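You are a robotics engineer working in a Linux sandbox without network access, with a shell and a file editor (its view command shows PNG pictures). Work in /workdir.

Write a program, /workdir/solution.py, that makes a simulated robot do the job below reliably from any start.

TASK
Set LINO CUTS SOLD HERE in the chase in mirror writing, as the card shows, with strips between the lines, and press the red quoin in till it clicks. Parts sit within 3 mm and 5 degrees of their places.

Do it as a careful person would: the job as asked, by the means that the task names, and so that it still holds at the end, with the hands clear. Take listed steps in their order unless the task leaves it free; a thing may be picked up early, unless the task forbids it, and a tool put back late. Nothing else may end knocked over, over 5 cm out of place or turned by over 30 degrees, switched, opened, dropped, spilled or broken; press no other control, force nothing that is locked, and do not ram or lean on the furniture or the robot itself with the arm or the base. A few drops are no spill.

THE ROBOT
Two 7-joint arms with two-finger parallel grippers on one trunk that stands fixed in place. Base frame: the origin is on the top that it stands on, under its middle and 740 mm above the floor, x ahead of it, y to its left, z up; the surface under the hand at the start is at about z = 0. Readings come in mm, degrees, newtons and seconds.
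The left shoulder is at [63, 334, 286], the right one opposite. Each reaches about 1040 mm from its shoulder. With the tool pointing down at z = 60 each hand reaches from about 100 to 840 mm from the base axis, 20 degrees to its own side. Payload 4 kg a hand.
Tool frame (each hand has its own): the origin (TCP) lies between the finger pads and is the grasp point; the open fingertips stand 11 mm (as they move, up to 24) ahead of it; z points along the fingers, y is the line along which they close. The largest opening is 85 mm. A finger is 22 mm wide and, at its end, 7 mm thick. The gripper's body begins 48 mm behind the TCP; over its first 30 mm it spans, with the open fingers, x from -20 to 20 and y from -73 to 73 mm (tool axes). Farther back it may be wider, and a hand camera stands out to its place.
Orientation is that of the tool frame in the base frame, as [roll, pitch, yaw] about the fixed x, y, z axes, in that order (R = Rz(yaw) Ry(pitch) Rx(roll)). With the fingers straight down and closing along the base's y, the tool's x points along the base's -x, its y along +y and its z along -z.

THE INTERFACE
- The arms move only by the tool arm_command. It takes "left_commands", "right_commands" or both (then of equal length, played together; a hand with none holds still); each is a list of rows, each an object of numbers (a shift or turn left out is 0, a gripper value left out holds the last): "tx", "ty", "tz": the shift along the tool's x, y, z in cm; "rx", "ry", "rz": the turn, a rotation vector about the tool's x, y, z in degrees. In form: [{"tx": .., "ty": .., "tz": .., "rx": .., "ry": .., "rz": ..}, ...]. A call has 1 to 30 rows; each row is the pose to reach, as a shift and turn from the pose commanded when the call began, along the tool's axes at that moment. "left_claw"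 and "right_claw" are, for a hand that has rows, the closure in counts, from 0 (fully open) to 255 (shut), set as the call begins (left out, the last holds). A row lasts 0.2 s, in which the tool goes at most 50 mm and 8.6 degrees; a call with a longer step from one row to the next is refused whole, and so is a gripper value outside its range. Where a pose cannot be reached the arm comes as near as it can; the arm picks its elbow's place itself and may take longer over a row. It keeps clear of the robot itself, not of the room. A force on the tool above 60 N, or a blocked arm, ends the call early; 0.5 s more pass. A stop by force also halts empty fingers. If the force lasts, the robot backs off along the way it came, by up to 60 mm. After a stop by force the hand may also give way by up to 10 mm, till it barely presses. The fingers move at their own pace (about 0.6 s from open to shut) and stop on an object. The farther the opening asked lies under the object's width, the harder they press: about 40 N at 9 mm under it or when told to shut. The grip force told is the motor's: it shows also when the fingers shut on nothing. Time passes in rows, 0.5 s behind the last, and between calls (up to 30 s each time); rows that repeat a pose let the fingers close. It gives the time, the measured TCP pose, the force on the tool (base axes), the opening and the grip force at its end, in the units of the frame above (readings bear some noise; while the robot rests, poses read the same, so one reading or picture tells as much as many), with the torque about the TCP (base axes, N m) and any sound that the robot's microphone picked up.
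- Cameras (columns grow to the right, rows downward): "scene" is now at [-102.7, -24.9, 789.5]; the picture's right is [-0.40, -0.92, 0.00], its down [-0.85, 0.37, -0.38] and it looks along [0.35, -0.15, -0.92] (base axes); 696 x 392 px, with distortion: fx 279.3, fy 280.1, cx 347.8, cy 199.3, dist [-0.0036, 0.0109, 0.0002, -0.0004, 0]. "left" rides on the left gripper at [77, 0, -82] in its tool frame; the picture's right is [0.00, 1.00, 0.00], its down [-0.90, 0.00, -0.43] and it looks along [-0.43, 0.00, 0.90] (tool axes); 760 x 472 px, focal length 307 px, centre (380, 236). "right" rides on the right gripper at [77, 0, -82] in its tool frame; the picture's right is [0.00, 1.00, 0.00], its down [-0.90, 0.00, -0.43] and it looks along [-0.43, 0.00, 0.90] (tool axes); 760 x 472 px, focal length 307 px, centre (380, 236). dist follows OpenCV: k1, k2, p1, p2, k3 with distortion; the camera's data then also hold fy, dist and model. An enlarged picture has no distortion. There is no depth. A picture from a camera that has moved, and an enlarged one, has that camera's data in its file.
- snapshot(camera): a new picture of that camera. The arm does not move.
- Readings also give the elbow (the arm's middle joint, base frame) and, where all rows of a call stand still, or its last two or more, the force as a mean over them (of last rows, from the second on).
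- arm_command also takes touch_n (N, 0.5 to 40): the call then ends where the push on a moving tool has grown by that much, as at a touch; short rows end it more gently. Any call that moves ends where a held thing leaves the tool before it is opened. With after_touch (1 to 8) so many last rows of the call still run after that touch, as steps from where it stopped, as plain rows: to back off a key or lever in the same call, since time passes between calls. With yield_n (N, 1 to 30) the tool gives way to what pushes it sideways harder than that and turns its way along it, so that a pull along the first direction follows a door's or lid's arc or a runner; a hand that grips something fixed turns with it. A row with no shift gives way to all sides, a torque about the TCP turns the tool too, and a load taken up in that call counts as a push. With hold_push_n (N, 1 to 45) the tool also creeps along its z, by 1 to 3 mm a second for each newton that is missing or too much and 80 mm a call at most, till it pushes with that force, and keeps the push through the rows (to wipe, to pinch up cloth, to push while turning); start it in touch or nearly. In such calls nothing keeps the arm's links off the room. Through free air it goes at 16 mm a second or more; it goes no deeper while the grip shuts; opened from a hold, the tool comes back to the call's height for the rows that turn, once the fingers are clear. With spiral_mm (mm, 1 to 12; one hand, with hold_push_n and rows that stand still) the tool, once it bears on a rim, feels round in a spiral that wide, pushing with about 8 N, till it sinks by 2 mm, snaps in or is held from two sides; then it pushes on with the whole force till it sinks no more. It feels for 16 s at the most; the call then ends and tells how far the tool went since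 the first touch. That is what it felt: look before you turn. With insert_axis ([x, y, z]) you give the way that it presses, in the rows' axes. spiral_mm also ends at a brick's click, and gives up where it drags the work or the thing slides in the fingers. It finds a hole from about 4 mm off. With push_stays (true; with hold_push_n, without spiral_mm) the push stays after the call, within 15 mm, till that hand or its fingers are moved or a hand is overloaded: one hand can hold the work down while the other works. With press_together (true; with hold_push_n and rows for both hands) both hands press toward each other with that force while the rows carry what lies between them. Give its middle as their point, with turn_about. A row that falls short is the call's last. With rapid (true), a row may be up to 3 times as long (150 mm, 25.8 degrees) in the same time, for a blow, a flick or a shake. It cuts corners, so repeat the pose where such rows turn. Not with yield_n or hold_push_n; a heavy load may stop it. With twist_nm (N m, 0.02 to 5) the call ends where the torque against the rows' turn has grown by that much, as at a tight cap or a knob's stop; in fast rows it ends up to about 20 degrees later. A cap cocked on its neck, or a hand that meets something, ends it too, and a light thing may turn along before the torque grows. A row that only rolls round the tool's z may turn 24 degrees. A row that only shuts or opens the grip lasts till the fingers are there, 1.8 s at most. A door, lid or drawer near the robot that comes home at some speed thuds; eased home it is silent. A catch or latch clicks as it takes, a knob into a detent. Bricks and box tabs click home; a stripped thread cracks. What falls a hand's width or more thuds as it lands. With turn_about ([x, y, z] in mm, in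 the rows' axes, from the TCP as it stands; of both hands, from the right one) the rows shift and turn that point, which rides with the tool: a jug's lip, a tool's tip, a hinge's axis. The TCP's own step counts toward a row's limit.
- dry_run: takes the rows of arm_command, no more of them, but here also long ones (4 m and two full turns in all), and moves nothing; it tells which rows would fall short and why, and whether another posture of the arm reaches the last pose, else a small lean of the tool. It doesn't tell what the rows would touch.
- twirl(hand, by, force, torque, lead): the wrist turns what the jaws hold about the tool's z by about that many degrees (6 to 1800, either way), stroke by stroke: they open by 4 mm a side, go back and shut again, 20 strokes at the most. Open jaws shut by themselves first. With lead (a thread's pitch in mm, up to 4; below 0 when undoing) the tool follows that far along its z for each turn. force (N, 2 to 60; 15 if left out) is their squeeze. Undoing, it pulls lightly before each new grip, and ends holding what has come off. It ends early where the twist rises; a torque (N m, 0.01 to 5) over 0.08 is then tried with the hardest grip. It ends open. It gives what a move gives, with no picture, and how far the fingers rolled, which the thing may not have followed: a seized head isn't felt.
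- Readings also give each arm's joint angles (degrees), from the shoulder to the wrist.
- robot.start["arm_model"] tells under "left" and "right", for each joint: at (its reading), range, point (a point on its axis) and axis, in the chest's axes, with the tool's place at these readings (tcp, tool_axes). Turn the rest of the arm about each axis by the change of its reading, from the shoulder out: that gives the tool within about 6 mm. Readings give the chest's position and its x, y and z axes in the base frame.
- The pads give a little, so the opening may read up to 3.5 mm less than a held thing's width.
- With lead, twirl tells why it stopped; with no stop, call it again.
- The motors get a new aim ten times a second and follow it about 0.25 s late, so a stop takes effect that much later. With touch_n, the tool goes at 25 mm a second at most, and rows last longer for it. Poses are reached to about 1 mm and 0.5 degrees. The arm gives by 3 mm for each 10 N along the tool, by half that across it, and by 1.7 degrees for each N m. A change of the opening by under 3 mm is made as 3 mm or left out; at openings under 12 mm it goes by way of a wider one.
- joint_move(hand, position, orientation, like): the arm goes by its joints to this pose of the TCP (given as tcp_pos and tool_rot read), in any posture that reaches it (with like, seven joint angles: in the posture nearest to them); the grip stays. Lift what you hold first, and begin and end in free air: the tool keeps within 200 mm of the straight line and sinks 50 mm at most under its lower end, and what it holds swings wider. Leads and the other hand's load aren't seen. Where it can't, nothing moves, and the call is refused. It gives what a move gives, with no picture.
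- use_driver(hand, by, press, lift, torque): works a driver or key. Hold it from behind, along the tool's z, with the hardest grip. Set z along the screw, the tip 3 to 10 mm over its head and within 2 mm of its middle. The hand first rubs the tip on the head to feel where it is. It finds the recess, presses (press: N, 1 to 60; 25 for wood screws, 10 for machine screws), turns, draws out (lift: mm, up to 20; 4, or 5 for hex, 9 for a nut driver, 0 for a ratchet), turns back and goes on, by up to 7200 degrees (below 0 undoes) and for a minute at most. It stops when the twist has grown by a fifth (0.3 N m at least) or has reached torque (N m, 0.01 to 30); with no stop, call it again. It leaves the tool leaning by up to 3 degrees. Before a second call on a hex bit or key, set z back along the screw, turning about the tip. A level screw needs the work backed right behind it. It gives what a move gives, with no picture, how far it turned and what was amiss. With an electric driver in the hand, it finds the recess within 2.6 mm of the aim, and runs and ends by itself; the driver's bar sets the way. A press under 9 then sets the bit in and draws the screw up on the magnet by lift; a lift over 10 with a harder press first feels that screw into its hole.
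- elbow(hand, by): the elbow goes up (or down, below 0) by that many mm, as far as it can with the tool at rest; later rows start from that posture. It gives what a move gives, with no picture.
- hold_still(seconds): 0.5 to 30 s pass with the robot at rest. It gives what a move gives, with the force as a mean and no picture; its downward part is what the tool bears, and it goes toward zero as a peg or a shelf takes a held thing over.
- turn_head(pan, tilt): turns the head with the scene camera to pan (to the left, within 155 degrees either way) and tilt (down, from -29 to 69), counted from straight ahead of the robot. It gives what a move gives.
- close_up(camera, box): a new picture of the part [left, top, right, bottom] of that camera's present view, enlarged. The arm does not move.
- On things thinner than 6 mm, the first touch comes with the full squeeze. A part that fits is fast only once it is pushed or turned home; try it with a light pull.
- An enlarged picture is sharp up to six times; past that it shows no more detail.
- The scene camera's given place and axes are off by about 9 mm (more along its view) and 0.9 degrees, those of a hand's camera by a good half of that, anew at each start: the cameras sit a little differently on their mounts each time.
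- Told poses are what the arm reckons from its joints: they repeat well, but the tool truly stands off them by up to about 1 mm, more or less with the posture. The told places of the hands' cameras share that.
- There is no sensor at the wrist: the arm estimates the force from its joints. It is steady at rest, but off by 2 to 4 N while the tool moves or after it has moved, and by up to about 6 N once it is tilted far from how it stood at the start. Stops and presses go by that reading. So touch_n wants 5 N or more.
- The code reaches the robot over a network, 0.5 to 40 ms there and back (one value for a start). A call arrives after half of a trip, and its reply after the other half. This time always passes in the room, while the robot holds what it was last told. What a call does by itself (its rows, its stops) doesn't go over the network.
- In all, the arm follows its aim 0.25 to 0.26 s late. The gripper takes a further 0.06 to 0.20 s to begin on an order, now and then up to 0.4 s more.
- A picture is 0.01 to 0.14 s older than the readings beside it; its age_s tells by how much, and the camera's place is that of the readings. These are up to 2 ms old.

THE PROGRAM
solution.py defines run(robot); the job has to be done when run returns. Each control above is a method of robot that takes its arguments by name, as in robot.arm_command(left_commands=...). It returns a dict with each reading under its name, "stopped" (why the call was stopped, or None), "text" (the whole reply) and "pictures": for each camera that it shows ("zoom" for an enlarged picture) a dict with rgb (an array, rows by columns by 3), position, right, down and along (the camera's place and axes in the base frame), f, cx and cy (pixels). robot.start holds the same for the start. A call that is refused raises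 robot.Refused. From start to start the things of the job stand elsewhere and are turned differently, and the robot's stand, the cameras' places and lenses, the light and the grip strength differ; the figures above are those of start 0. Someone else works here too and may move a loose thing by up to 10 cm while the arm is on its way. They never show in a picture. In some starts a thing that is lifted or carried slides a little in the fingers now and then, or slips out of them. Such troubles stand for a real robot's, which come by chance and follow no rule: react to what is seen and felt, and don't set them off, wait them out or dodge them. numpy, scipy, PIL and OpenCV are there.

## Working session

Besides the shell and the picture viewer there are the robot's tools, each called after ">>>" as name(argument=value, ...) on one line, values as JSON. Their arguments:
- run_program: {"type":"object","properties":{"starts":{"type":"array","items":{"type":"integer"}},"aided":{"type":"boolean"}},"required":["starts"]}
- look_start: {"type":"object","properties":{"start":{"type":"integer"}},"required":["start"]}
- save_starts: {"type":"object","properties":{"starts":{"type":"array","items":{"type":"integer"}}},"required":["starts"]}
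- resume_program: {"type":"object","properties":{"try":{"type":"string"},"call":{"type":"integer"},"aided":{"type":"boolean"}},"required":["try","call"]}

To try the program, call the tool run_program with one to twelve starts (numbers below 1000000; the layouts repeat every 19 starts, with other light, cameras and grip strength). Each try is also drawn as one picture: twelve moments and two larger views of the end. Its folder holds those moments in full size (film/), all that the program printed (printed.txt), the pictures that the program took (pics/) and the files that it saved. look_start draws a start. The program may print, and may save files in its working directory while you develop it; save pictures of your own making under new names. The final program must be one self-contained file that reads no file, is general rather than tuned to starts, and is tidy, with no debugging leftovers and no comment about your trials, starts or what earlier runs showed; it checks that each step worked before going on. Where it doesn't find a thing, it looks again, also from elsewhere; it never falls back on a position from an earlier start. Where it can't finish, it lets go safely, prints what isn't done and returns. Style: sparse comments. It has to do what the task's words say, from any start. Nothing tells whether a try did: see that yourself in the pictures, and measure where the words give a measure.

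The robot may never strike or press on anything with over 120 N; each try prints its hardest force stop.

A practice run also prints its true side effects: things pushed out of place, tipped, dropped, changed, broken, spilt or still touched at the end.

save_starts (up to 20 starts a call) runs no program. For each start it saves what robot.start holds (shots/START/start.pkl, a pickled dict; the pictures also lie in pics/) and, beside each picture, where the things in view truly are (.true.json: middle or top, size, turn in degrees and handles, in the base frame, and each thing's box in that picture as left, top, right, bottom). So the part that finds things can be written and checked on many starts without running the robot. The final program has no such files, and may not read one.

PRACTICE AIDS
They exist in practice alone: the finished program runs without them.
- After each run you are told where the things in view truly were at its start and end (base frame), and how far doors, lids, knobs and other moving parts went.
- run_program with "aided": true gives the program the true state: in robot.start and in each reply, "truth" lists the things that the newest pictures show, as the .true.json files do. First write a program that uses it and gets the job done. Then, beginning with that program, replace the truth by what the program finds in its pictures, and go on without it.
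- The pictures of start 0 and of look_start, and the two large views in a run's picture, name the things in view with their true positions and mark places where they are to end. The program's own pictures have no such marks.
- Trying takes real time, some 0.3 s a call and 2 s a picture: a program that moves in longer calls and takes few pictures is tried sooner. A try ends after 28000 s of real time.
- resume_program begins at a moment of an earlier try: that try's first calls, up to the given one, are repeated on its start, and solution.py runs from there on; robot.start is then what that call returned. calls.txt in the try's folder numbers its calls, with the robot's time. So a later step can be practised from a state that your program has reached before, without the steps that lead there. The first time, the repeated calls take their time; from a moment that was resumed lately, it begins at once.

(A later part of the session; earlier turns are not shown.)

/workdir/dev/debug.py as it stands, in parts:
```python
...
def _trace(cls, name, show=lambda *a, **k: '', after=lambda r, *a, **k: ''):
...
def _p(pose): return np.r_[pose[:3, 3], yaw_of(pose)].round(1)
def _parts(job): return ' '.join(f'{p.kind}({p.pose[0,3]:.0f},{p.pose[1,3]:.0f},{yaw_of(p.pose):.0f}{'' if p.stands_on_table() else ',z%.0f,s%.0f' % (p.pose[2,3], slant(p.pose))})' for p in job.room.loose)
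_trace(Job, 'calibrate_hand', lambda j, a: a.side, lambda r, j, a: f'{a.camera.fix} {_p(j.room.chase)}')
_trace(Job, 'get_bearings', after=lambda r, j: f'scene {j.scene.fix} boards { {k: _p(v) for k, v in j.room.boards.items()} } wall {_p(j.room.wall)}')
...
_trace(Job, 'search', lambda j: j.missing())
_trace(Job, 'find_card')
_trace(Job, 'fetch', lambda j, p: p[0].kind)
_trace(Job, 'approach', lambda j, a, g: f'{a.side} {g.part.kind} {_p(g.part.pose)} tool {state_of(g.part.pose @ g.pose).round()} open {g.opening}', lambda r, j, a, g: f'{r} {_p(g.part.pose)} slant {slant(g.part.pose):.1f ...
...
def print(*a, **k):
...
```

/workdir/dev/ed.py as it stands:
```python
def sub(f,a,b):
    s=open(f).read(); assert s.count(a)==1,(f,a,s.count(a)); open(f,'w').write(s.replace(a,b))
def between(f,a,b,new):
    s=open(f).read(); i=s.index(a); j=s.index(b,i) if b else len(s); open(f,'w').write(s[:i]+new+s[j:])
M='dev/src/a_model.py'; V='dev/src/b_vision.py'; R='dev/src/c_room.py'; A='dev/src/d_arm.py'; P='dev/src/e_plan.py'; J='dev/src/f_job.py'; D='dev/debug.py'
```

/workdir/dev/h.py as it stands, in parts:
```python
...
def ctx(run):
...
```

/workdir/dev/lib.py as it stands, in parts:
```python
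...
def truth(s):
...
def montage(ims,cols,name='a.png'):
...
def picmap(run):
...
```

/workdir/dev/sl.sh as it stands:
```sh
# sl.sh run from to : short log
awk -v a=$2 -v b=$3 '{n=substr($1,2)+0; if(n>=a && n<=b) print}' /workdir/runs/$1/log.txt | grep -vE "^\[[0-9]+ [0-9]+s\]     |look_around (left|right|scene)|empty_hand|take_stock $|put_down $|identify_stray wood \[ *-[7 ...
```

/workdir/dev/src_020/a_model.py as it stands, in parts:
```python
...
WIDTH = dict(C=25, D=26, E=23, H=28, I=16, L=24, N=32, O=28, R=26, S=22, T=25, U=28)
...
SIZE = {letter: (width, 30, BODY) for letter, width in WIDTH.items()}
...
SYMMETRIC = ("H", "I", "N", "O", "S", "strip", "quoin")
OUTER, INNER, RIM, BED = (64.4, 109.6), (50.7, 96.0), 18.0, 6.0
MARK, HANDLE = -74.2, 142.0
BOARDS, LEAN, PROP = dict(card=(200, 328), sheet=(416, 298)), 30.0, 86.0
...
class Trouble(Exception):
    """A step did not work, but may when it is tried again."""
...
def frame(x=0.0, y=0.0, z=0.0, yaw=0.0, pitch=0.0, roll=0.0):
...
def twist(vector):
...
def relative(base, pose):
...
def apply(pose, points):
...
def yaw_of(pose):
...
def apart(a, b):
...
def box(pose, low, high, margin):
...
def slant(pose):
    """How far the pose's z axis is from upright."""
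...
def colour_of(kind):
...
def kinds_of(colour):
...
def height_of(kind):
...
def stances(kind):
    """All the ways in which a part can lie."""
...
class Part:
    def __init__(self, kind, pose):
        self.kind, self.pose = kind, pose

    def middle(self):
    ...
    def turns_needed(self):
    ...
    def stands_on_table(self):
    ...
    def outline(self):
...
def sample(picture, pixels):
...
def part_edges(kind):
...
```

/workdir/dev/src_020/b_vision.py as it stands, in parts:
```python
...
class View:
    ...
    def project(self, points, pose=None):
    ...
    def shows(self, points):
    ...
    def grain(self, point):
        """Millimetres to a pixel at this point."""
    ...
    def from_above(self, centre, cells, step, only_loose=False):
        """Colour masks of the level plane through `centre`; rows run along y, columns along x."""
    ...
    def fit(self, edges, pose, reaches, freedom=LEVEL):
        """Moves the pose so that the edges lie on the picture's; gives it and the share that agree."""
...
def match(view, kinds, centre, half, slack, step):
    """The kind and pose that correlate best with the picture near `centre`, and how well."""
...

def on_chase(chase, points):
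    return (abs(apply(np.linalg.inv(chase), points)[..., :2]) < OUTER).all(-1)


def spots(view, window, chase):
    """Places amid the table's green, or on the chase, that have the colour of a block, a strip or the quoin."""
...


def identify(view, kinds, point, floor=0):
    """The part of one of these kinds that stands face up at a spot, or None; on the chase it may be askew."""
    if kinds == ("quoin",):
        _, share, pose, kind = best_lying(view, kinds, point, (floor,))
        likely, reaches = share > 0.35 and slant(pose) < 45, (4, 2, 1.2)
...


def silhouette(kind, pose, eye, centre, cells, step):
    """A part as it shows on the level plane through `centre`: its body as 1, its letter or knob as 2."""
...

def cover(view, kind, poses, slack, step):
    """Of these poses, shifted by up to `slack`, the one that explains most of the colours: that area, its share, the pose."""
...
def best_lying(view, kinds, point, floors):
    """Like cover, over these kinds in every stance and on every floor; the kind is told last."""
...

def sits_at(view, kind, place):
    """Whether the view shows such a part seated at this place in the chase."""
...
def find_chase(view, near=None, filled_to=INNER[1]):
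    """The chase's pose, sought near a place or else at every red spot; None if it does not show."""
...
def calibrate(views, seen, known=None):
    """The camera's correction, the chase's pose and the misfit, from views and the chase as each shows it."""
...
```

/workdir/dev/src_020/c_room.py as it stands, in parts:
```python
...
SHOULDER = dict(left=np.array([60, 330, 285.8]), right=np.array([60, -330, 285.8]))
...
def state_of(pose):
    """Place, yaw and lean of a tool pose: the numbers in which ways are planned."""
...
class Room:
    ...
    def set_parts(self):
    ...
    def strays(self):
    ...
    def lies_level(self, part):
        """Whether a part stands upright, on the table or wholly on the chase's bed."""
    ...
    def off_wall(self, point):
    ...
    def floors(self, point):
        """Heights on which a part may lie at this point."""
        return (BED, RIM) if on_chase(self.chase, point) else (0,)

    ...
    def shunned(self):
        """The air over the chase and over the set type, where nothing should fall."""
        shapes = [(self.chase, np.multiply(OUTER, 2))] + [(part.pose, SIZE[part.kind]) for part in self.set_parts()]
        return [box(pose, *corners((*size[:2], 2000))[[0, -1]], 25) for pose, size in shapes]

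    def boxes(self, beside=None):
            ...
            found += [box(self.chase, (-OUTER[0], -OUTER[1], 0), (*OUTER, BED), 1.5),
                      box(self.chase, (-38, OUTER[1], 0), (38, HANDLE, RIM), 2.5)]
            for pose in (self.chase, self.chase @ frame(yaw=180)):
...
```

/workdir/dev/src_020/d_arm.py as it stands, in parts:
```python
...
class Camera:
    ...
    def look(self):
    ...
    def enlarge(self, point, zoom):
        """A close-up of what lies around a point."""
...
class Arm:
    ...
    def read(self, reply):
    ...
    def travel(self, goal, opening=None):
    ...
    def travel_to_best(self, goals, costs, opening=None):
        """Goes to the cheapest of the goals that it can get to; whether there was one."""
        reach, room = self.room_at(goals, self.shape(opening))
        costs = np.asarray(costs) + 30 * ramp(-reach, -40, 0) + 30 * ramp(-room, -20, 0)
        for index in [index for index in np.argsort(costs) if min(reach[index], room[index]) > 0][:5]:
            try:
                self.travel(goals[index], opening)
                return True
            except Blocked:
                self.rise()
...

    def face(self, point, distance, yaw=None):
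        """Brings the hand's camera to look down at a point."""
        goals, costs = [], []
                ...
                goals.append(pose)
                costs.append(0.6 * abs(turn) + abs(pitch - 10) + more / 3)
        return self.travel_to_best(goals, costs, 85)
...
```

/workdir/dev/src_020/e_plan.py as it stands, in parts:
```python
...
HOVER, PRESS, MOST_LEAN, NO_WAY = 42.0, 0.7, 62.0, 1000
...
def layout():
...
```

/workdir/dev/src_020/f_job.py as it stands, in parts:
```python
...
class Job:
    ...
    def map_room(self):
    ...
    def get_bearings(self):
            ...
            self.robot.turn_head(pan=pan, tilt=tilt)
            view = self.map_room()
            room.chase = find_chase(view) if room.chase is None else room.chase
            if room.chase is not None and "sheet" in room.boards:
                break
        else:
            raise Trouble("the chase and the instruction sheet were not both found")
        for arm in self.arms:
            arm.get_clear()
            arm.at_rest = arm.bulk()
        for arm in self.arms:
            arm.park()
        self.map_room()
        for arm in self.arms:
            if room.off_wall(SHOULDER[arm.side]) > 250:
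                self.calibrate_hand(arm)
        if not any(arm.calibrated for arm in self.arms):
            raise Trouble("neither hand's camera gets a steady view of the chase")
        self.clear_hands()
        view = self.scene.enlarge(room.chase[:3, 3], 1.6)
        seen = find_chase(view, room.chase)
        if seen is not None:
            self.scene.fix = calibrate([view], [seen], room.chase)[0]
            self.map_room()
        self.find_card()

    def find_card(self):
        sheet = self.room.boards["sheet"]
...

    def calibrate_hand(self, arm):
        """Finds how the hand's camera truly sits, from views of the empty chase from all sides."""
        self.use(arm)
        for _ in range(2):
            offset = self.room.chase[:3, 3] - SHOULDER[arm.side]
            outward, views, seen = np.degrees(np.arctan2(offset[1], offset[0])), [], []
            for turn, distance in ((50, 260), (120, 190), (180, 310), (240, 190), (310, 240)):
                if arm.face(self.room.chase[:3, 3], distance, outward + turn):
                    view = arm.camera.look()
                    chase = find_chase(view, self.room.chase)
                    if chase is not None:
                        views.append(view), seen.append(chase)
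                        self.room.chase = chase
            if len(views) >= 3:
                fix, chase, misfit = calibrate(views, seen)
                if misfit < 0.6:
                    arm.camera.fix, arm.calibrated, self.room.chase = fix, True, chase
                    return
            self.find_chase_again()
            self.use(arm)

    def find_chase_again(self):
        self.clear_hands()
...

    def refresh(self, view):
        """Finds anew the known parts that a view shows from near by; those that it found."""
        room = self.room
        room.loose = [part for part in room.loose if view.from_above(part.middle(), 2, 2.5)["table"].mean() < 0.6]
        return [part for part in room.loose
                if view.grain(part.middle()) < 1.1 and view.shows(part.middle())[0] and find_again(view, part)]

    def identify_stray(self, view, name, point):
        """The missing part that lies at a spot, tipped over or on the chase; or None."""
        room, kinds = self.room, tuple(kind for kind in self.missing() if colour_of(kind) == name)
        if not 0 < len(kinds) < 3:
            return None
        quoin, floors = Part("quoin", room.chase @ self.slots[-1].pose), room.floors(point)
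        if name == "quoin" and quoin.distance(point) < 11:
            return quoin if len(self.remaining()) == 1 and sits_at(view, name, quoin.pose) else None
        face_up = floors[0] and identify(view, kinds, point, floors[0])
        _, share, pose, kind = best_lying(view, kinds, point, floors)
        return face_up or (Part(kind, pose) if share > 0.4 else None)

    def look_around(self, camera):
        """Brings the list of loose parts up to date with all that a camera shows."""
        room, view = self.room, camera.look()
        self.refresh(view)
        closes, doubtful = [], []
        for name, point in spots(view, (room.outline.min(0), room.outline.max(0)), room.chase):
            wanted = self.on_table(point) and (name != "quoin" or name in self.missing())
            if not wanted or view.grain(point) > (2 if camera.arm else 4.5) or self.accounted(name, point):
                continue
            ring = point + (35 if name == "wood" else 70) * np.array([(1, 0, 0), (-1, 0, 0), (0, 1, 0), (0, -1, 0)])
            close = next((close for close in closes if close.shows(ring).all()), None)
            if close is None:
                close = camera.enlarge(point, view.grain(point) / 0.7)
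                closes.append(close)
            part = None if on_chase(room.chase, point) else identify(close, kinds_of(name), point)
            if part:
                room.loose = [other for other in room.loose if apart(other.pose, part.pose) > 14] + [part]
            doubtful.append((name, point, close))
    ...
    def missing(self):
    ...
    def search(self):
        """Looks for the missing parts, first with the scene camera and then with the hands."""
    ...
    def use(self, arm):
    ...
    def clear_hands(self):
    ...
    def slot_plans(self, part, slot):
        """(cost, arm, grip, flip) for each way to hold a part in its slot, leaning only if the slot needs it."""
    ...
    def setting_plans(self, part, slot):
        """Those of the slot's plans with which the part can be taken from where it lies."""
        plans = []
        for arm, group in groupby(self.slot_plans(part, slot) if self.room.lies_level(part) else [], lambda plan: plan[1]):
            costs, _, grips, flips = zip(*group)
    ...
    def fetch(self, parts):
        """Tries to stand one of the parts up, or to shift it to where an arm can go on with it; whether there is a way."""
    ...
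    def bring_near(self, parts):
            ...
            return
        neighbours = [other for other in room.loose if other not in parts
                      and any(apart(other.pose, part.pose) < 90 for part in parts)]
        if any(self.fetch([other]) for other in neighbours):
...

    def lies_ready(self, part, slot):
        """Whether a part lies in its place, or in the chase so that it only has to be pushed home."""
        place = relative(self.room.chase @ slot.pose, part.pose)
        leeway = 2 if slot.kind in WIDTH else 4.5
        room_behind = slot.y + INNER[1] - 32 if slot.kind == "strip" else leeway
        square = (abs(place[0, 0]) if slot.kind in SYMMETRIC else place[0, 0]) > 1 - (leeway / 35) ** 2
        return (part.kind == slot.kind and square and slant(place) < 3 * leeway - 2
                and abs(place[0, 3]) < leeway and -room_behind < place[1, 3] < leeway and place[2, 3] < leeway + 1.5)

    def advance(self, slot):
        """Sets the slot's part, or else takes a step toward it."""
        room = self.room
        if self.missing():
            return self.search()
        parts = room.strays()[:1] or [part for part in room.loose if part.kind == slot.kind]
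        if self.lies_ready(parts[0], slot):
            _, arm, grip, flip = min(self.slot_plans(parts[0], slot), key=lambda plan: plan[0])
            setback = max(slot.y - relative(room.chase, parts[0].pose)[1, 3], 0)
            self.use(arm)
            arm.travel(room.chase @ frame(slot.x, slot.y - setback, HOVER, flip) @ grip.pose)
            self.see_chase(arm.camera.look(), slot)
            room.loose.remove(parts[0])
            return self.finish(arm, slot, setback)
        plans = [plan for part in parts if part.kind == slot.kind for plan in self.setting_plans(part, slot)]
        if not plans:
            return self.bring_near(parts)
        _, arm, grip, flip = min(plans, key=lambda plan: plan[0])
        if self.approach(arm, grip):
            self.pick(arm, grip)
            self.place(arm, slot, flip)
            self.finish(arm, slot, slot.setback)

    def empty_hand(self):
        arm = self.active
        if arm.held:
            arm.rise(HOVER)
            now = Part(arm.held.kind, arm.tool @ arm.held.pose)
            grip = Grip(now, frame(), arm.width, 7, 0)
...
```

```bash
cd /workdir; cat > /tmp/e1.py <<'E'
exec(open('dev/ed.py').read())
sub(M,'''    def __init__(self, kind, pose):
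        self.kind, self.pose = kind, pose
''','''    def __init__(self, kind, pose, sure=True):
        self.kind, self.pose, self.sure = kind, pose, sure
''')
between(V,'def on_chase(','def spots(','''def on_chase(chase, points, margin=0.0):
    """Whether these points are over the chase or its handle."""
    x, y, _ = np.moveaxis(apply(np.linalg.inv(chase), points), -1, 0)
    length = np.where((abs(x) < HANDLE[0] + margin) & (y > 0), HANDLE[1], OUTER[1])
    return (abs(x) < OUTER[0] + margin) & (abs(y) < length + margin)


''')
sub(M,'MARK, HANDLE = -74.2, 142.0','MARK, HANDLE = -74.2, (38.0, 142.0)')
sub(R,'box(self.chase, (-38, OUTER[1], 0), (38, HANDLE, RIM), 2.5)','box(self.chase, (-HANDLE[0], OUTER[1], 0), (*HANDLE, RIM), 2.5)')
sub(R,'return (BED, RIM) if on_chase(self.chase, point) else (0,)','return (0, BED, RIM) if on_chase(self.chase, point, 25) else (0,)')
sub(R,'''        shapes = [(self.chase, np.multiply(OUTER, 2))] + [(part.pose, SIZE[part.kind]) for part in self.set_parts()]
''','''        shapes = [(self.chase, np.multiply(size, 2)) for size in (OUTER, HANDLE)]
        shapes += [(part.pose, SIZE[part.kind]) for part in self.set_parts()]
''')
sub(V,'_, share, pose, kind = best_lying(view, kinds, point, (floor,))','_, share, pose, kind = lyings([view], kinds, point, (floor,))[0]')
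between(V,'def cover(view','def sits_at(','''def cover(views, kind, poses, slack, step):
    """Of these poses, shifted by up to `slack`, the one that explains most colour: that area, its share, the pose."""
    centre = Part(kind, poses[0]).middle()
    cells, shifts = round((36 if kind in WIDTH else 70) / step), round(slack / step)
    scores, areas = np.zeros((len(poses), 2 * shifts + 1, 2 * shifts + 1)), np.full(len(poses), 1e-6)
    for view in views:
        masks, eye = view.from_above(centre, cells + shifts, step, only_loose=True), view.pose[:3, 3]
        evidence = [np.float32(2 * masks[name] - masks["seen"]) for name in (colour_of(kind), "grey")]
        cell = (step * eye[2] / (eye[2] - centre[2])) ** 2
        for index, pose in enumerate(poses):
            picture = silhouette(kind, pose, eye, centre, cells, step)
            areas[index] += cell * np.count_nonzero(picture)
            for value, layer in enumerate(evidence, 1):
                scores[index] += cell * cv2.matchTemplate(layer, np.float32(picture == value), cv2.TM_CCORR)
    index, row, column = np.unravel_index(scores.argmax(), scores.shape)
    shift = frame((column - shifts) * step, (row - shifts) * step)
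    return scores.max(), scores.max() / areas[index], shift @ poses[index]


def cover_near(views, part, slack, changes=None):
    """Like cover, over small changes of a part's pose about its middle: turns on the spot, unless others are given."""
    pivot = frame(*part.middle())
    changes = changes or [frame(yaw=yaw) for yaw in range(-12, 13, 2)]
    return cover(views, part.kind, [pivot @ change @ relative(pivot, part.pose) for change in changes], slack, 1.0)


def lyings(views, kinds, point, floors):
    """Like cover, for each of these kinds in every stance and on every floor, best first; the kind is told last."""
    results, eye = [], views[0].pose[:3, 3]
    for kind, floor in product(kinds, floors):
        place = point + (eye - point) * (floor + 12 - point[2]) / (eye[2] - point[2])
        for lying in stances(kind):
            poses = [frame(*place[:2], floor, yaw) @ lying for yaw in range(0, 360, 10)]
            rough = cover(views, kind, poses, 18 if kind in WIDTH else 48, 2.0)[2]
            results.append((*cover_near(views, Part(kind, rough), 4), kind))
    return sorted(results, key=lambda result: -result[0])


def locate(views, kinds, point):
    """The part that views from several sides show at a point, however it lies or leans; or None."""
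    floors = views[0].room.floors(point)
    results = lyings(views, kinds, point, floors)[:4]
    for _, _, pose, kind in results[:4 if len(floors) > 1 else 1]:
        for size in (14, 14, 7, 7, 3, 3):
            changes = [twist(size * np.array([0, 0, z / 4, *turn])) for z, *turn in product((0, -1, 1), repeat=4)]
            area, share, pose = cover_near(views, Part(kind, pose), 4, changes)
        results.append((area / 1.05, share, pose, kind))
    _, share, pose, kind = max(results, key=lambda result: result[0])
    return Part(kind, pose) if share > 0.4 else None


def find_again(view, part):
    """Brings a part's pose up to date; whether the view shows it near where it was."""
    if not view.room.lies_level(part):
        _, share, pose = cover_near([view], part, 14)
        seen = Part(part.kind, pose) if share > 0.45 else None
    elif part.stands_on_table():
        seen = identify(view, kinds_of(colour_of(part.kind)), part.middle())
    else:
        seen = identify(view, (part.kind,), part.middle(), BED)
    if seen is None and not part.turns_needed():
        pose, share = view.fit(part_edges(part.kind), part.pose, (2.5, 1.5, 1))
        seen = Part(part.kind, pose) if share > 0.7 else None
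    if seen is None or seen.kind != part.kind:
        return False
    turned = part.kind in SYMMETRIC and relative(part.pose, seen.pose)[0, 0] < 0
    part.pose = seen.pose @ frame(yaw=180 * turned)
    return True


''')
E
python3 /tmp/e1.py; bash dev/sl.sh 020_start8 130 240 200 | head -40; echo; grep -n -A28 "DROP I" runs/020_start14/log.txt | grep -vE "\]     " | cut -c1-200 | sed -E 's/ [A-Za-z]+\(-?[0-9]+,-?[0-9]+,-?[0-9]+\)//g'; grep -h "TRUTH" runs/020*/log.txt | wc -l
```

```text
130 approach -> False [300.2 49.1 0. -44. ] slant 0.0
130 approach right I [300.2 49.1 0. -44. ] tool [296. 53. 37. -44. 0. -0.] open 54
132 approach -> True [300.2 49.4 0. -44. ] slant 0.0
135 place I
136 HELD first I [0.76 0.41 0. 0. 0. 0.24] [1.0]
140 DROP I 77 [-38.4 127.9 41.8 9.7]
140 PRINT Trying again: (injected) I dropped.
147 identify_stray wood [432.5 -30. 12. ]
147 identify_stray -> I [433.5 -31. 23. -10. ] slant 180.0
147 identify_stray strip [ 393.5 -462. 12. ]
147 look_around -> 19 quoin(417,-500,-68,z11,s90) I(434,-31,-10,z23,s180) unclear [[394.0, -462.0]]
151 SET L [-0.36 -0.19 -0.56] 0.72 
152 look_around -> 19 quoin(417,-500,-68,z11,s90) I(434,-31,-10,z23,s180) unclear []
152 take_stock -> done 1
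152 TRUTH letter i block [434.0, -33.0, 11.0] -24.0 [-101. 153. 11.]
152 fetch I
155 approach right I [433.5 -31. 23. -10. ] tool [420. -29. 36. -10. -5. -30.] open 54
162 approach -> False [430.4 -29. 8. -26. ] slant 90.0
162 fetch I
178 approach left I [430.4 -29. 8. -26. ] tool [441. -34. 32. 154. 0. 0.] open 54
181 approach -> False [440.6 -35.5 8. 154. ] slant 90.0
181 fetch I
185 approach right I [440.6 -35.5 8. 154. ] tool [415. -23. 25. 154. -20. -40.] open 54
198 approach -> False [422.8 -29.3 8. -24. ] slant 90.0
198 fetch I
207 approach left I [422.8 -29.3 8. -24. ] tool [433. -34. 32. 156. 0. 0.] open 54
210 approach -> False [441.1 -36.4 8. 154. ] slant 90.0
210 fetch I
214 approach right I [441.1 -36.4 8. 154. ] tool [416. -24. 25. 154. -20. -40.] open 54
223 approach -> False [423.2 -29.1 8. -24. ] slant 90.0
223 fetch I
232 approach left I [423.2 -29.1 8. -24. ] tool [434. -34. 32. 156. 0. 0.] open 54
235 approach -> False [440.7 -35.9 8. 156. ] slant 90.0
235 fetch I
239 approach right I [440.7 -35.9 8. 156. ] tool [415. -24. 25. 156. -18. -41.] open 54

82:[92 175s] DROP I 64 [  9.9 134.9  41.5 -18.8]
83-[92 175s] PRINT Trying again: (injected) I dropped.
84-[92 175s] take_stock 
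85-[92 175s] empty_hand 
91-[98 187s] look_around scene
92-[100 189s] look_around -> 19 U(284,5
96-[104 195s]   SET L [-0.05  0.42  0.47] 0.83 
97-[104 195s] look_around left
98-[105 197s] look_around -> 19 U(284,5
99-[105 197s] take_stock -> done 1
100-[105 197s] TRUTH letter i block [375.0, 143.0, 23.0] -94.0 [  8. 124.  23.]
101-[105 197s] fetch I
104-[108 212s] fetch I
105-[109 220s] fetch I
106-[110 229s] fetch I
107-[111 236s] fetch I
108-[112 243s] empty_hand 
109-[112 243s] PRINT Not done: no hand can get at the I. Not in place: I, N, O, strip, C, U, T, S, strip, S, O, L, D, strip, H, E, R, E, quoin.
48
```

```bash
cd /workdir; cat > dev/t41.py <<'E'
exec(open('/workdir/dev/h.py').read())
# every drop of run 020 that left a part tipped or on the chase: all hand views until the next grip
tot=0
for d in sorted(glob.glob('/workdir/runs/020_*')):
    run=d.split('/')[-1]; C=ctx(run); L=C['L']
    for i,l in enumerate(L):
        m=re.match(r'\[(\d+) .*DROP (\w+) ',l)
        if not m: continue
        c0,kind=int(m[1]),m[2]
        rest=L[i+1:]; end=next((int(x[1:].split()[0]) for x in rest if "'touch_n': 8" in x),10**6)
        stock=next((k for k,x in enumerate(rest) if 'take_stock ->' in x),None)
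        T=[x for x in rest[stock:stock+5] if 'TRUTH' in x]
        guess=[x for x in rest[:stock+1] if 'identify_stray -> '+kind in x]
        if not guess and not(run=='020_start14'): continue
        if guess: p=np.array(re.search(r'\[([^\[]*)\] slant',guess[-1])[1].split(),float)[:3]
        T=[(np.array(eval(re.search(r'(\[[^\[]*\]) (\S+) \[',x[8:])[1])),re.search(r'\] (\S+) \[',x[14:])[1]) for x in T]
        if not guess: p=T[0][0]
        t=min(T,key=lambda t:np.linalg.norm(t[0]-p)) if T else (p,None)
        if np.linalg.norm(t[0]-p)>50: t=(p,None)
        calls=[k for k in C['M'] if c0<k<end and 'zoom' not in C['M'][k] and 'scene' not in C['M'][k]][:4]
        if run=='020_start13': continue
        RM=C['room']; slots=layout(); RM.done=slots[:int(rest[stock].split()[-1])]
        views=[C['view'](k)[0] for k in calls]; views=[v for v in views if v.shows(t[0])[0]]
        if not views: continue
        t0=time.time(); part=locate(views,[kind],np.r_[t[0][:2]+(6,-5),12])
        mid=part and apply(part.pose,(0,0,height_of(kind)/2))
        print(run,c0,kind,len(views),'truth',t[0],t[1],'err',part and (mid-t[0]).round(1),part and f'slant {slant(part.pose):.0f} z {part.pose[:3,2]} yaw {yaw_of(part.pose):.0f}',f'{time.time()-t0:.1f}s',flush=True)
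E
python3 dev/t41.py
```

```text
020_start10 129 N 3 truth [384.  99.  21.] 81.0 err [-0.  1.  0.] slant 90 z [-0.98  0.17  0.  ] yaw -100 9.9s
020_start10 315 U 3 truth [293.  75.  18.] -169.0 err [-0.4  0.6 -0.5] slant 0 z [0. 0. 1.] yaw -168 11.7s
020_start10 516 L 3 truth [283. 245.  12.] 56.0 err [-1.9  1.   0. ] slant 90 z [-0.44 -0.9   0.  ] yaw -116 3.7s
020_start11 120 O 4 truth [370. -58.  26.] -53.0 err [-0.2 -0.4  2.2] slant 38 z [-0.06 -0.61  0.79] yaw 128 12.1s
020_start11 231 C 4 truth [ 331. -105.   21.] 81.0 err [-0.4 -1.1 -0.9] slant 158 z [ 0.37  0.05 -0.93] yaw 80 13.9s
020_start11 525 T 3 truth [300. -39.  30.] -107.0 err [ 0.4  0.1 -0.5] slant 0 z [0. 0. 1.] yaw -106 11.3s
020_start11 845 strip 3 truth [246. -89.  19.] 98.0 err [ 0.2 -0.8  1.5] slant 17 z [-0.23 -0.17  0.96] yaw 99 21.0s
020_start12 208 T 3 truth [445.   8.  30.] 1.0 err [-1.5  0.  -0.5] slant 0 z [0. 0. 1.] yaw 0 10.9s
020_start12 268 S 4 truth [460.  18.  24.] -180.0 err [-2.2 -0.2  0.4] slant 26 z [-0.37 -0.23  0.9 ] yaw -5 13.6s
020_start12 566 D 1 truth [342. -33.  13.] -168.0 err [-4.   0.9  0. ] slant 90 z [-0.98 -0.21  0.  ] yaw -168 1.2s
020_start12 714 E 3 truth [ 507.  -100.5   15.3] None err [-0.6  0.9 16.2] slant 6 z [0.   0.1  0.99] yaw 0 13.7s
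020_start14 92 I 2 truth [375. 143.  23.] -94.0 err [ 4.6  0.6 -5.9] slant 41 z [-0.66  0.    0.75] yaw 87 6.0s
020_start18 152 I 4 truth [462.  45.  11.] -74.0 err [-0.2  0.7  0.7] slant 152 z [-0.11  0.46 -0.88] yaw 105 3.0s
020_start18 864 E 3 truth [ 223.7 -106.6   21. ] None err [12.  10.5  2.9] slant 76 z [0.77 0.58 0.24] yaw -52 13.5s
020_start20 111 N 3 truth [278.  84.  21.] 76.0 err [ 5.6 -1.2  8.3] slant 80 z [ 0.95 -0.25  0.18] yaw -19 9.0s
020_start20 186 O 2 truth [209.  41.  15.] -93.0 err [-2. -1.  0.] slant 90 z [-1.  0.  0.] yaw -90 6.0s
020_start20 278 U 3 truth [320. 104.  18.] 107.0 err [-0.2 -0.3 -0.5] slant 0 z [0. 0. 1.] yaw 108 11.4s
020_start20 1248 E 2 truth [457.8 -19.4  11.5] None err [-10.   -0.9  -0.4] slant 94 z [-0.9  -0.43 -0.07] yaw -171 2.7s
020_start4 211 C 4 truth [ 308. -308.   13.] 45.0 err [ 0.1 -1.1 -0.5] slant 90 z [-0.72 -0.69  0.  ] yaw -136 4.1s
020_start6 141 strip 3 truth [344. 127.  18.] 97.0 err [1.1 1.4 2.8] slant 10 z [0.12 0.12 0.99] yaw 98 16.1s
020_start6 434 D 3 truth [274. 172.  30.] -79.0 err [ 1.3 -0.2  0.5] slant 4 z [-0.05  0.05  1.  ] yaw -80 13.3s
020_start6 600 E 3 truth [203.2 155.5   6. ] None err [ 7.  -1.1 24.5] slant 7 z [-0.01 -0.12  0.99] yaw -91 14.9s
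020_start7 545 strip 3 truth [182.  66.  19.] 96.0 err [ 1.3 -0.5  0. ] slant 7 z [-0.07  0.1   0.99] yaw 95 21.9s
020_start8 140 I 2 truth [434. -33.  11.] -24.0 err [ 0.8 -0.3  0.7] slant 147 z [ 0.5  -0.2  -0.84] yaw 157 1.7s
020_start9 614 strip 3 truth [516. -42.  18.] 9.0 err [-0.8  1.   3.2] slant 10 z [-0.18  0.01  0.98] yaw 9 21.6s
020_start9 755 R 3 truth [483.7 -57.    6. ] None err [ 0.6  1.1 11.5] slant 0 z [0. 0. 1.] yaw 14 14.9s
```

```bash
cd /workdir; cat > dev/t42.py <<'E'
exec(open('/workdir/dev/h.py').read())
ims=[]
for run,c0,kind,t,done in (('020_start14',92,'I',(375,143,23),1),('020_start20',111,'N',(278,84,21),2),('020_start18',864,'E',(233,-98,21),16)):
    C=ctx(run); t=np.array(t,float); L=C['L']
    end=next((int(x[1:].split()[0]) for x in L if "'touch_n': 8" in x and int(x[1:].split()[0])>c0),10**6)
    calls=[k for k in C['M'] if c0<k<end and 'zoom' not in C['M'][k] and 'scene' not in C['M'][k]][:4]
    C['room'].done=layout()[:done]
    views=[C['view'](k)[0] for k in calls]; views=[v for v in views if v.shows(t)[0]]
    part=locate(views,[kind],np.r_[t[:2],12]); print(run,calls,part.middle(),slant(part.pose),[(round(r[0]),round(r[1],2),round(slant(r[2])),Part(kind,r[2]).middle().round()) for r in lyings(views,[kind],np.r_[t[:2],12],(0,6,18))[:6]])
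    row=[]
    for v in views[:3]:
        m=v.from_above(t,40,1.0,only_loose=True); rgb=(sample(v.rgb,v.project(m['points']))*(0.5+0.5*m['seen'][...,None])).clip(0,255).astype(np.uint8)[:,:,::-1]
        sil=silhouette(kind,part.pose,v.pose[:3,3],t,40,1.0)
        row+=[rgb,np.dstack([(sil==2)*255,(sil==1)*200,m['wood']*255]).astype(np.uint8)]
    row+=[row[0]*0]*(6-len(row))
    ims+=[cv2.resize(i[::-1],None,fx=2.6,fy=2.6,interpolation=cv2.INTER_NEAREST) for i in row]
montage(ims,6)
E
python3 dev/t42.py
```

```text
020_start14 [104, 105] [374.12 144.31  24.5 ] 25.000000000000036 [(1099, np.float64(0.58), 0, array([370., 144.,  28.])), (1082, np.float64(0.63), 0, array([378., 143.,  16.])), (1071, np.float64(0.66), 0, array([382., 143.,  10.])), (965, np.float64(0.57), 90, array([376., 144.,  21.])), (963, np.float64(0.58), 90, array([380., 144.,  15.])), (917, np.float64(0.49), 90, array([369., 145.,  33.]))]
020_start20 [120, 121, 136] [278.87  83.71  26.25] 85.1532248881119 [(3398, np.float64(0.76), 90, array([281.,  85.,  34.])), (3389, np.float64(0.87), 90, array([277.,  83.,  21.])), (3355, np.float64(0.75), 90, array([280.,  85.,  33.])), (3315, np.float64(0.85), 90, array([278.,  83.,  22.])), (3189, np.float64(0.87), 90, array([276.,  82.,  15.])), (3090, np.float64(0.84), 90, array([278.,  82.,  16.]))]
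020_start18 [876, 877, 887] [233.74 -96.7   23.75] 78.42323960641126 [(2141, np.float64(0.63), 90, array([ 232., -101.,   21.])), (2130, np.float64(0.62), 90, array([ 232., -101.,   21.])), (1845, np.float64(0.47), 90, array([235., -99.,  33.])), (1843, np.float64(0.46), 90, array([236., -98.,  33.])), (1805, np.float64(0.57), 90, array([ 230., -101.,   15.])), (1756, np.float64(0.55), 90, array([ 231., -101.,   15.]))]
```

View /workdir/pics/a.png

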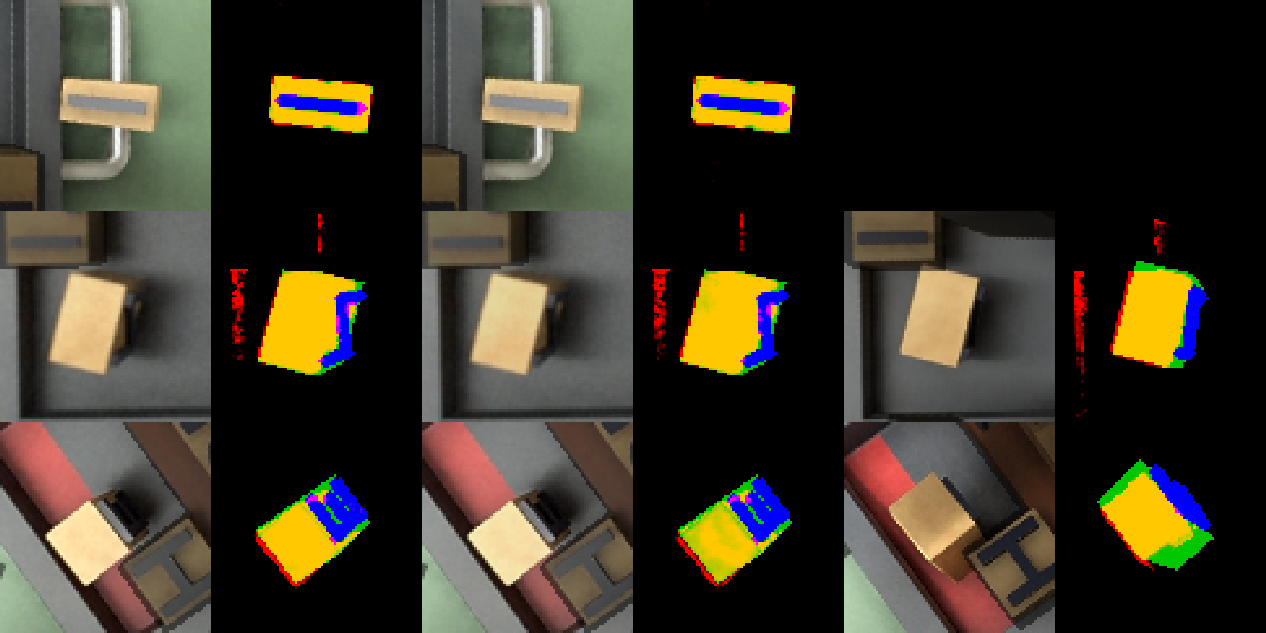

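```bash
cd /workdir; cat > /tmp/e2.py <<'E'
exec(open('dev/ed.py').read())
sub(A,'''    def face(self, point, distance, yaw=None):
        """Brings the hand's camera to look down at a point."""''','''    def face(self, point, distance, yaw=None, slope=8):
        """Brings the hand's camera to look down at a point, about `slope` off the vertical."""''')
sub(A,'abs(pitch - 10) + more / 3)','abs(18 - pitch - slope) + more / 3)')

between(J,'''        self.map_room()
        for arm in self.arms:
            if room.off_wall''','    def find_card(','''        self.map_room()
        self.calibrate_cameras()
        self.find_card()

    def calibrate_cameras(self):
        """Finds how the cameras truly sit, with the chase as the gauge; it must not move meanwhile."""
        room = self.room
        self.find_chase_again()
        before = find_chase(self.scene.enlarge(room.chase[:3, 3], 1.6), room.chase)
        for arm in self.arms:
            arm.calibrated = room.off_wall(SHOULDER[arm.side]) > 250 and self.calibrate_hand(arm)
        if not any(arm.calibrated for arm in self.arms):
            raise Trouble("neither hand's camera gets a steady view of the chase")
        self.clear_hands()
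        view = self.scene.enlarge(room.chase[:3, 3], 1.6)
        after = find_chase(view, room.chase)
        if after is not None:
            if before is not None and apart(before, after) > 6:
                raise Trouble("the chase was moved while it was measured")
            self.scene.fix = calibrate([view], [after], room.chase)[0]
            self.map_room()

''')
between(J,'    def calibrate_hand(','    def find_chase_again(','''    def calibrate_hand(self, arm):
        """Corrects a hand's camera from views of the empty chase from all sides; whether they agree."""
        self.use(arm)
        offset = self.room.chase[:3, 3] - SHOULDER[arm.side]
        outward, views, seen = np.degrees(np.arctan2(offset[1], offset[0])), [], []
        for turn, distance in ((50, 260), (120, 190), (180, 310), (240, 190), (310, 240)):
            if arm.face(self.room.chase[:3, 3], distance, outward + turn):
                view = arm.camera.look()
                chase = find_chase(view, self.room.chase)
                if chase is not None:
                    views.append(view), seen.append(chase)
                    self.room.chase = chase
        if len(views) < 3 or any(apart(chase, seen[-1]) > 30 for chase in seen):
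            return False
        fix, chase, misfit = calibrate(views, seen)
        if misfit < 0.6:
            arm.camera.fix, self.room.chase = fix, chase
        return misfit < 0.6

''')
between(J,'    def refresh(','    def look_around(','''    def refresh(self, view):
        """Finds anew the known parts that a view shows from near by; those that it found."""
        room = self.room
        room.loose = [part for part in room.loose if view.from_above(part.middle(), 2, 2.5)["table"].mean() < 0.6]
        near = [part for part in room.loose if view.grain(part.middle()) < 1.1 and view.shows(part.middle())[0]]
        return [part for part in near if part.sure and find_again(view, part)]

    def identify_stray(self, view, name, point):
        """The missing part that lies at a spot, tipped over or on the chase; or None."""
        room, kinds = self.room, tuple(kind for kind in self.missing() if colour_of(kind) == name)
        if not 0 < len(kinds) < 3:
            return None
        quoin = Part("quoin", room.chase @ self.slots[-1].pose)
        if name == "quoin" and quoin.distance(point) < 11:
            return quoin if len(self.remaining()) == 1 and sits_at(view, name, quoin.pose) else None
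        part = identify(view, kinds, point, BED) if on_chase(room.chase, point) else None
        if part:
            return Part(part.kind, part.pose, room.lies_level(part))
        _, share, pose, kind = lyings([view], kinds, point, room.floors(point))[0]
        return Part(kind, pose, sure=False) if share > 0.4 else None

    def survey(self, part):
        """Makes sure how a tipped or stray part lies, with views from above and from three sides."""
        point, part.sure = part.middle(), True
        arm = self.face(point, 190)
        if arm:
            views, yaw = [arm.camera.look()], state_of(arm.aim)[3]
            views += [arm.camera.look() for turn in (0, 120, 240) if arm.face(point, 190, yaw + turn, 33)]
            self.room.loose.remove(part)
            found = locate(views, [kind for kind in self.missing() if colour_of(kind) == colour_of(part.kind)], point)
            self.room.loose += [found] if found else []

''')
sub(J,'''            if part:
                room.loose = [other''','''            if part and not on_chase(room.chase, part.outline(), -2).any():
                room.loose = [other''')
sub(J,'''if self.room.lies_level(part) else [], lambda plan: plan[1]):''','''if ready else [], lambda plan: plan[1]):''')
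sub(J,'''        plans = []
        for arm, group in groupby''','''        plans, ready = [], part.sure and self.room.lies_level(part)
        for arm, group in groupby''')
sub(J,'''        room = self.room
        if self.fetch(parts):
            return
''','''        room = self.room
        for part in parts:
            if not part.sure:
                return self.survey(part)
        if self.fetch(parts):
            return
''')
sub(J,'''        neighbours = [other for other in room.loose if other not in parts
''','''        neighbours = [other for other in room.loose if other.sure and other not in parts
''')
between(J,'    def lies_ready(','    def empty_hand(','''    def lies_ready(self, part, slot):
        """Whether a part lies in its place, or in the chase so that it only has to be pushed home."""
        place = relative(self.room.chase @ slot.pose, part.pose)
        (x, y, z), turn = place[:3, 3], abs(yaw_of(place))
        turn = min(turn, 180 - turn) if slot.kind in SYMMETRIC else turn
        leeway, most_turn = (2.5, 4.5) if slot.kind in WIDTH else (4.5, 11)
        behind = slot.y + INNER[1] - 32 if slot.kind == "strip" else leeway
        return (part.kind == slot.kind and max(turn, slant(place)) < most_turn
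                and abs(x) < leeway and -behind < y < leeway and z < leeway + 1.5)

    def finish_in_place(self, part, slot):
        room = self.room
        _, arm, grip, flip = min(self.slot_plans(part, slot), key=lambda plan: plan[0])
        setback = max(slot.y - relative(room.chase, part.pose)[1, 3], 0)
        self.use(arm)
        arm.travel(room.chase @ frame(slot.x, slot.y - setback, HOVER, flip) @ grip.pose)
        self.see_chase(arm.camera.look(), slot)
        room.loose.remove(part)
        self.finish(arm, slot, setback)

    def advance(self, slot):
        """Sets the slot's part, or else takes a step toward it."""
        if self.missing():
            return self.search()
        parts = self.room.strays()[:1] or [part for part in self.room.loose if part.kind == slot.kind]
        plans = [plan for part in parts if part.kind == slot.kind for plan in self.setting_plans(part, slot)]
        if self.lies_ready(parts[0], slot) and not (plans and slot.kind in WIDTH):
            return self.finish_in_place(parts[0], slot)
        if not plans:
            return self.bring_near(parts)
        _, arm, grip, flip = min(plans, key=lambda plan: plan[0])
        if self.approach(arm, grip):
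            self.pick(arm, grip)
            self.place(arm, slot, flip)
            self.finish(arm, slot, slot.setback)

''')
sub(D,"lambda r, j, a: f'{a.camera.fix} {_p(j.room.chase)}')","lambda r, j, a: f'{a.camera.fix} {_p(j.room.chase)} {r}')")
sub(D,"_trace(Job, 'find_card')","_trace(Job, 'find_card')\n_trace(Job, 'survey', lambda j, p: f'{p.kind} {p.middle()} slant {slant(p.pose):.0f}', lambda r, j, p: f'{j.room.loose[-1].kind} {j.room.loose[-1].middle()} slant {slant(j.room.loose[-1].pose):.0f} z {j.room.loose[-1].pose[:3,2]}' if j.room.loose else 'none')")
E
python3 /tmp/e2.py; grep -n "calibrate_hand" -A12 runs/016_start{13,17,2,9,12}/log.txt runs/020_start{7,6}/log.txt 2>/dev/null | grep -E "calibrate_hand" | cut -c1-150
```

```text
runs/016_start13/log.txt:8:[9 14s] calibrate_hand left
runs/016_start13/log.txt:34:[39 39s] calibrate_hand -> [ 1.57 -0.81  2.42  0.02  0.73 -0.02] [ 431.9 -218.1    0.   -41.2]
runs/016_start13/log.txt:35:[39 39s] calibrate_hand right
runs/016_start13/log.txt:51:[59 62s] calibrate_hand -> [-1.81 -5.11 -0.98 -0.11 -0.29  0.4 ] [ 433.9 -216.2   -0.   -41.9]
runs/016_start17/log.txt:21:[22 25s] calibrate_hand right
runs/016_start17/log.txt:32:[37 45s] calibrate_hand -> [ 1.77 -2.01  7.9   0.4  -0.51 -0.25] [499.6   0.2  -0.    0.2]
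runs/016_start2/log.txt:16:[17 21s] calibrate_hand right
runs/016_start2/log.txt:26:[31 40s] calibrate_hand -> [ 3.9  -1.42 -3.76 -0.22  0.44  0.48] [506.6 -13.8  -0.   -1.8]
runs/016_start9/log.txt:15:[16 21s] calibrate_hand right
runs/016_start9/log.txt:27:[32 40s] calibrate_hand -> [ 2.6   1.38  6.85  0.02 -0.34  0.5 ] [498.6  12.3   0.    9.2]
runs/020_start7/log.txt:9:[10 42s] calibrate_hand left
runs/020_start7/log.txt:29:[41 92s] calibrate_hand -> [0. 0. 0. 0. 0. 0.] [251.1 123.6  -0.  -78.4]
runs/020_start7/log.txt:30:[41 92s] calibrate_hand right
runs/020_start7/log.txt:40:[55 113s] calibrate_hand -> [-1.27  4.75  5.33 -0.05  0.09  0.11] [237.8  95.1   0.  -77.9]
runs/020_start6/log.txt:8:[9 36s] calibrate_hand left
runs/020_start6/log.txt:17:[22 57s] calibrate_hand -> [-1.27 -0.96 -1.38 -0.68  0.42 -1.03] [310.3 123.2  -0.  -79.8]
runs/020_start6/log.txt:18:[22 57s] calibrate_hand right
runs/020_start6/log.txt:31:[39 85s] calibrate_hand -> [ 0.99  2.47  0.12  0.44 -0.19 -0.07] [311.  123.4  -0.  -80.1]
```

```bash
cd /workdir; grep -l "calibrate_hand -> \[0. 0" runs/0{15,16,18,19,20}*/log.txt; sed -n 1,42p runs/020_start7/log.txt | cut -c1-190; python3 - <<'E'
exec(open('/workdir/dev/lib.py').read())
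print([ (x@frame(y=-16.3))[:2,3] for k,x in truth(7) if k=='chase'])
M=picmap('020_start7'); ks=[k for k in M if k<=55]; print({k:M[k].split('/')[-1] for k in ks})
montage([cv2.resize(cv2.imread(M[k]),(456,283)) for k in ks],4)
E
```

```text
runs/016_start7/log.txt
runs/020_start7/log.txt
[0 0s] get_bearings 
[3 26s]     elbow [  1  28 -27  85  13  70 150] [512.0, 181.8, 241.2] 
[4 28s]     l 16  [394.4, 362.5, 287.2] [-180.0, -0.2, -63.8] F [0.0, -0.2, -1.5] gap 85.2 q [ -9   6  -3 104   0  70  70] 
[5 30s]     l 16  [272.9, 548.2, 336.6] [179.9, 0.3, 56.5] F [-0.5, 0.9, -1.1] gap 85.2 q [-28  -1  18 102   0  79 -11] 
[6 32s]     l 16  [163.7, 716.5, 380.3] [179.9, 0.2, 165.1] F [0.2, -1.4, -0.7] gap 85.2 q [-45  13  40  81  -8  89 -81] 
[7 35s]     r 17  [327.9, -377.8, 357.0] [180.0, -0.2, 58.7] F [2.9, -0.7, -0.4] gap 85.2 q [-37  -5 -23 102  -2  83  73] 
[8 37s]     r 16  [241.9, -555.6, 369.4] [-179.8, -0.3, -58.9] F [3.6, -0.8, -0.6] gap 85.2 q [-57  -3  -5  98   0  85  -7] 
[9 39s]     r 16  [163.5, -716.0, 380.3] [179.9, 0.1, -164.8] F [3.5, -0.1, 0.1] gap 85.2 q [-72  12   4  80  -1  89 -89] 
[10 42s] calibrate_hand left
[11 45s]     l 17 {'left_claw': 1} [207.2, 513.6, 304.2] [-176.3, 3.7, 47.3] F [-0.3, -0.6, -1.0] gap 85.2 q [-25  -7  19 114   6  77  -5] 
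[12 47s]     l 17 {'left_claw': 1} [251.2, 303.2, 225.9] [169.9, 2.6, -74.3] F [0.5, 0.5, 0.0] gap 85.2 q [  6  -2   0 126  -1  66  69] 
[13 49s]     l 16 {'left_claw': 1} [289.7, 125.2, 160.2] [180.0, -14.9, -177.2] F [-0.3, -0.2, -0.4] gap 85.2 q [ 15  22 -23 114  -1  57 141] 
[15 52s]     l 14 {'left_claw': 1} [256.0, 141.7, 98.5] [-179.8, -0.1, -107.4] F [0.3, -0.9, -1.0] gap 85.2 q [ 41  18  -3 135   2  27  62] 
[17 54s]     l 11 {'left_claw': 1} [263.3, 109.6, 212.3] [180.0, 0.1, -47.2] F [0.5, 1.6, -1.0] gap 85.2 q [ 52   6   6 120  -1  55   1] 
[19 58s]     l 10 {'left_claw': 1} [220.3, 84.3, 97.9] [-179.8, -0.1, 12.7] F [0.5, 0.2, -0.4] gap 85.2 q [ 68  20  14 132  -9  30 -59] 
[21 60s]     l 12 {'left_claw': 1} [237.5, 85.4, 145.8] [179.9, -0.1, 82.6] F [-0.8, 0.4, -0.6] gap 85.2 q [  83   15   35  127  -12   41 -122] 
[23 63s]     l 13  [395.1, 407.8, 267.3] [-179.9, 0.2, 79.0] F [0.6, -1.4, -0.3] gap 85.2 q [ 36  11  59 107 -10  68 -53] 
[24 65s]     l 13  [163.7, 716.7, 379.6] [179.8, 0.1, 75.0] F [1.7, -0.3, -1.2] gap 85.2 q [-27  20  71  81 -19  92  20] 
[25 66s]     elbow [-45  13  40  81  -8  89   9] [163.8, 716.4, 379.7] 
[27 70s]     l 19 {'left_claw': 1} [228.6, 412.3, 266.5] [173.5, 4.3, -54.8] F [0.1, -0.2, -0.5] gap 85.2 q [-11  -9   9 123   4  73  73] 
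[28 72s]     l 19 {'left_claw': 1} [289.6, 125.6, 159.5] [-179.9, -15.2, -177.4] F [-0.5, -0.4, -1.3] gap 85.2 q [ 16  22 -22 114  -2  57 142] 
[30 75s]     l 14 {'left_claw': 1} [256.3, 141.3, 98.3] [180.0, -0.2, -107.5] F [0.3, -1.3, 0.4] gap 85.2 q [ 42  18  -2 135   1  27  63] 
[32 78s]     l 11 {'left_claw': 1} [263.4, 109.4, 212.6] [-179.6, 0.0, -47.1] F [-0.9, 1.0, -1.3] gap 85.2 q [ 53   6   6 120   0  55   0] 
[34 81s]     l 11 {'left_claw': 1} [219.4, 85.9, 98.2] [180.0, -0.1, 12.7] F [0.2, 0.2, -0.9] gap 85.2 q [ 69  19  15 132 -10  30 -59] 
[36 84s]     l 12 {'left_claw': 1} [237.6, 86.4, 145.7] [180.0, 0.1, 82.7] F [0.5, -0.7, -2.1] gap 85.2 q [  83   15   36  127  -13   41 -121] 
[38 87s]     l 13  [393.9, 408.4, 267.4] [-179.8, 0.1, 79.1] F [1.1, 0.6, -1.3] gap 85.2 q [ 37  11  60 107 -10  68 -53] 
[39 89s]     l 13  [163.8, 716.8, 380.8] [179.9, 0.1, 74.9] F [0.2, 0.3, -0.5] gap 85.2 q [-26  20  71  81 -19  92  21] 
[40 90s]     elbow [-44  13  41  81  -8  89   9] [163.9, 716.5, 380.8] 
[41 92s] calibrate_hand -> [0. 0. 0. 0. 0. 0.] [251.1 123.6  -0.  -78.4]
[41 92s] calibrate_hand right
[42 95s]     r 17 {'right_claw': 1} [496.3, -345.9, 267.9] [179.8, -0.4, -112.0] F [2.8, -0.2, 0.6] gap 85.2 q [ -20   22  -26   89   10   72 -120] 
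[43 97s]     r 17 {'right_claw': 1} [252.3, 120.6, 164.4] [-179.9, 0.1, -62.9] F [3.4, -0.4, 0.5] gap 85.2 q [  43   38  -39   89   26   62 -152] 
[44 98s]     elbow [  52   34  -23   89   15   59 -142] [252.7, 120.6, 165.4] 
[46 101s]     r 12 {'right_claw': 1} [220.7, 85.9, 98.5] [179.7, -0.1, 7.2] F [2.9, 1.0, -1.7] gap 85.2 q [ 44  40 -39 102  32  50 -90] 
[47 102s]     elbow [ 63  34  -8 103   7  44 -68] [220.7, 86.1, 98.9] 
[49 105s]     r 13 {'right_claw': 1} [227.6, 61.9, 210.9] [179.9, -15.1, 67.2] F [1.7, -0.7, -0.8] gap 85.2 q [ 44  15 -28 113  12  39 -11] 
[51 108s]     r 13 {'right_claw': 1} [265.1, 66.8, 90.4] [-180.0, -15.0, 127.4] F [3.5, -0.9, -0.1] gap 85.2 q [ 23  42 -44 109  24  35  50] 
[52 109s]     elbow [ 49  33  -5 110 -20  35  91] [264.9, 66.7, 90.7] 
[54 112s]     r 14 {'right_claw': 1} [270.8, 113.0, 140.4] [-179.9, -15.3, -163.1] F [3.3, -0.6, 0.4] gap 85.2 q [ 48  43 -18  79   2  70 133] 
[55 113s] calibrate_hand -> [-1.27  4.75  5.33 -0.05  0.09  0.11] [237.8  95.1   0.  -77.9]
[56 116s]     r 19  [436.0, -231.8, 225.5] [-172.4, 5.9, 68.6] F [2.9, -2.2, -0.8] gap 85.2 q [30 23 22 95 -8 73 62] 
[57 119s]     r 18  [378.4, -497.4, 303.6] [175.8, 2.0, -50.5] F [3.8, 0.0, 1.4] gap 85.2 q [ 21  15  59  97  -9  78 -11] 
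[array([237.06,  94.61])]
{2: '002_scene.png', 10: '014_scene.png', 14: '020_left.png', 16: '022_left.png', 18: '025_left.png', 20: '027_left.png', 22: '030_left.png', 26: '035_scene.png', 29: '039_left.png', 31: '041_left.png', 33: '044_left.png', 35: '046_left.png', 37: '049_left.png', 41: '054_scene.png', 45: '059_right.png', 48: '063_right.png', 50: '065_right.png', 53: '069_right.png', 55: '071_right.png'}
```

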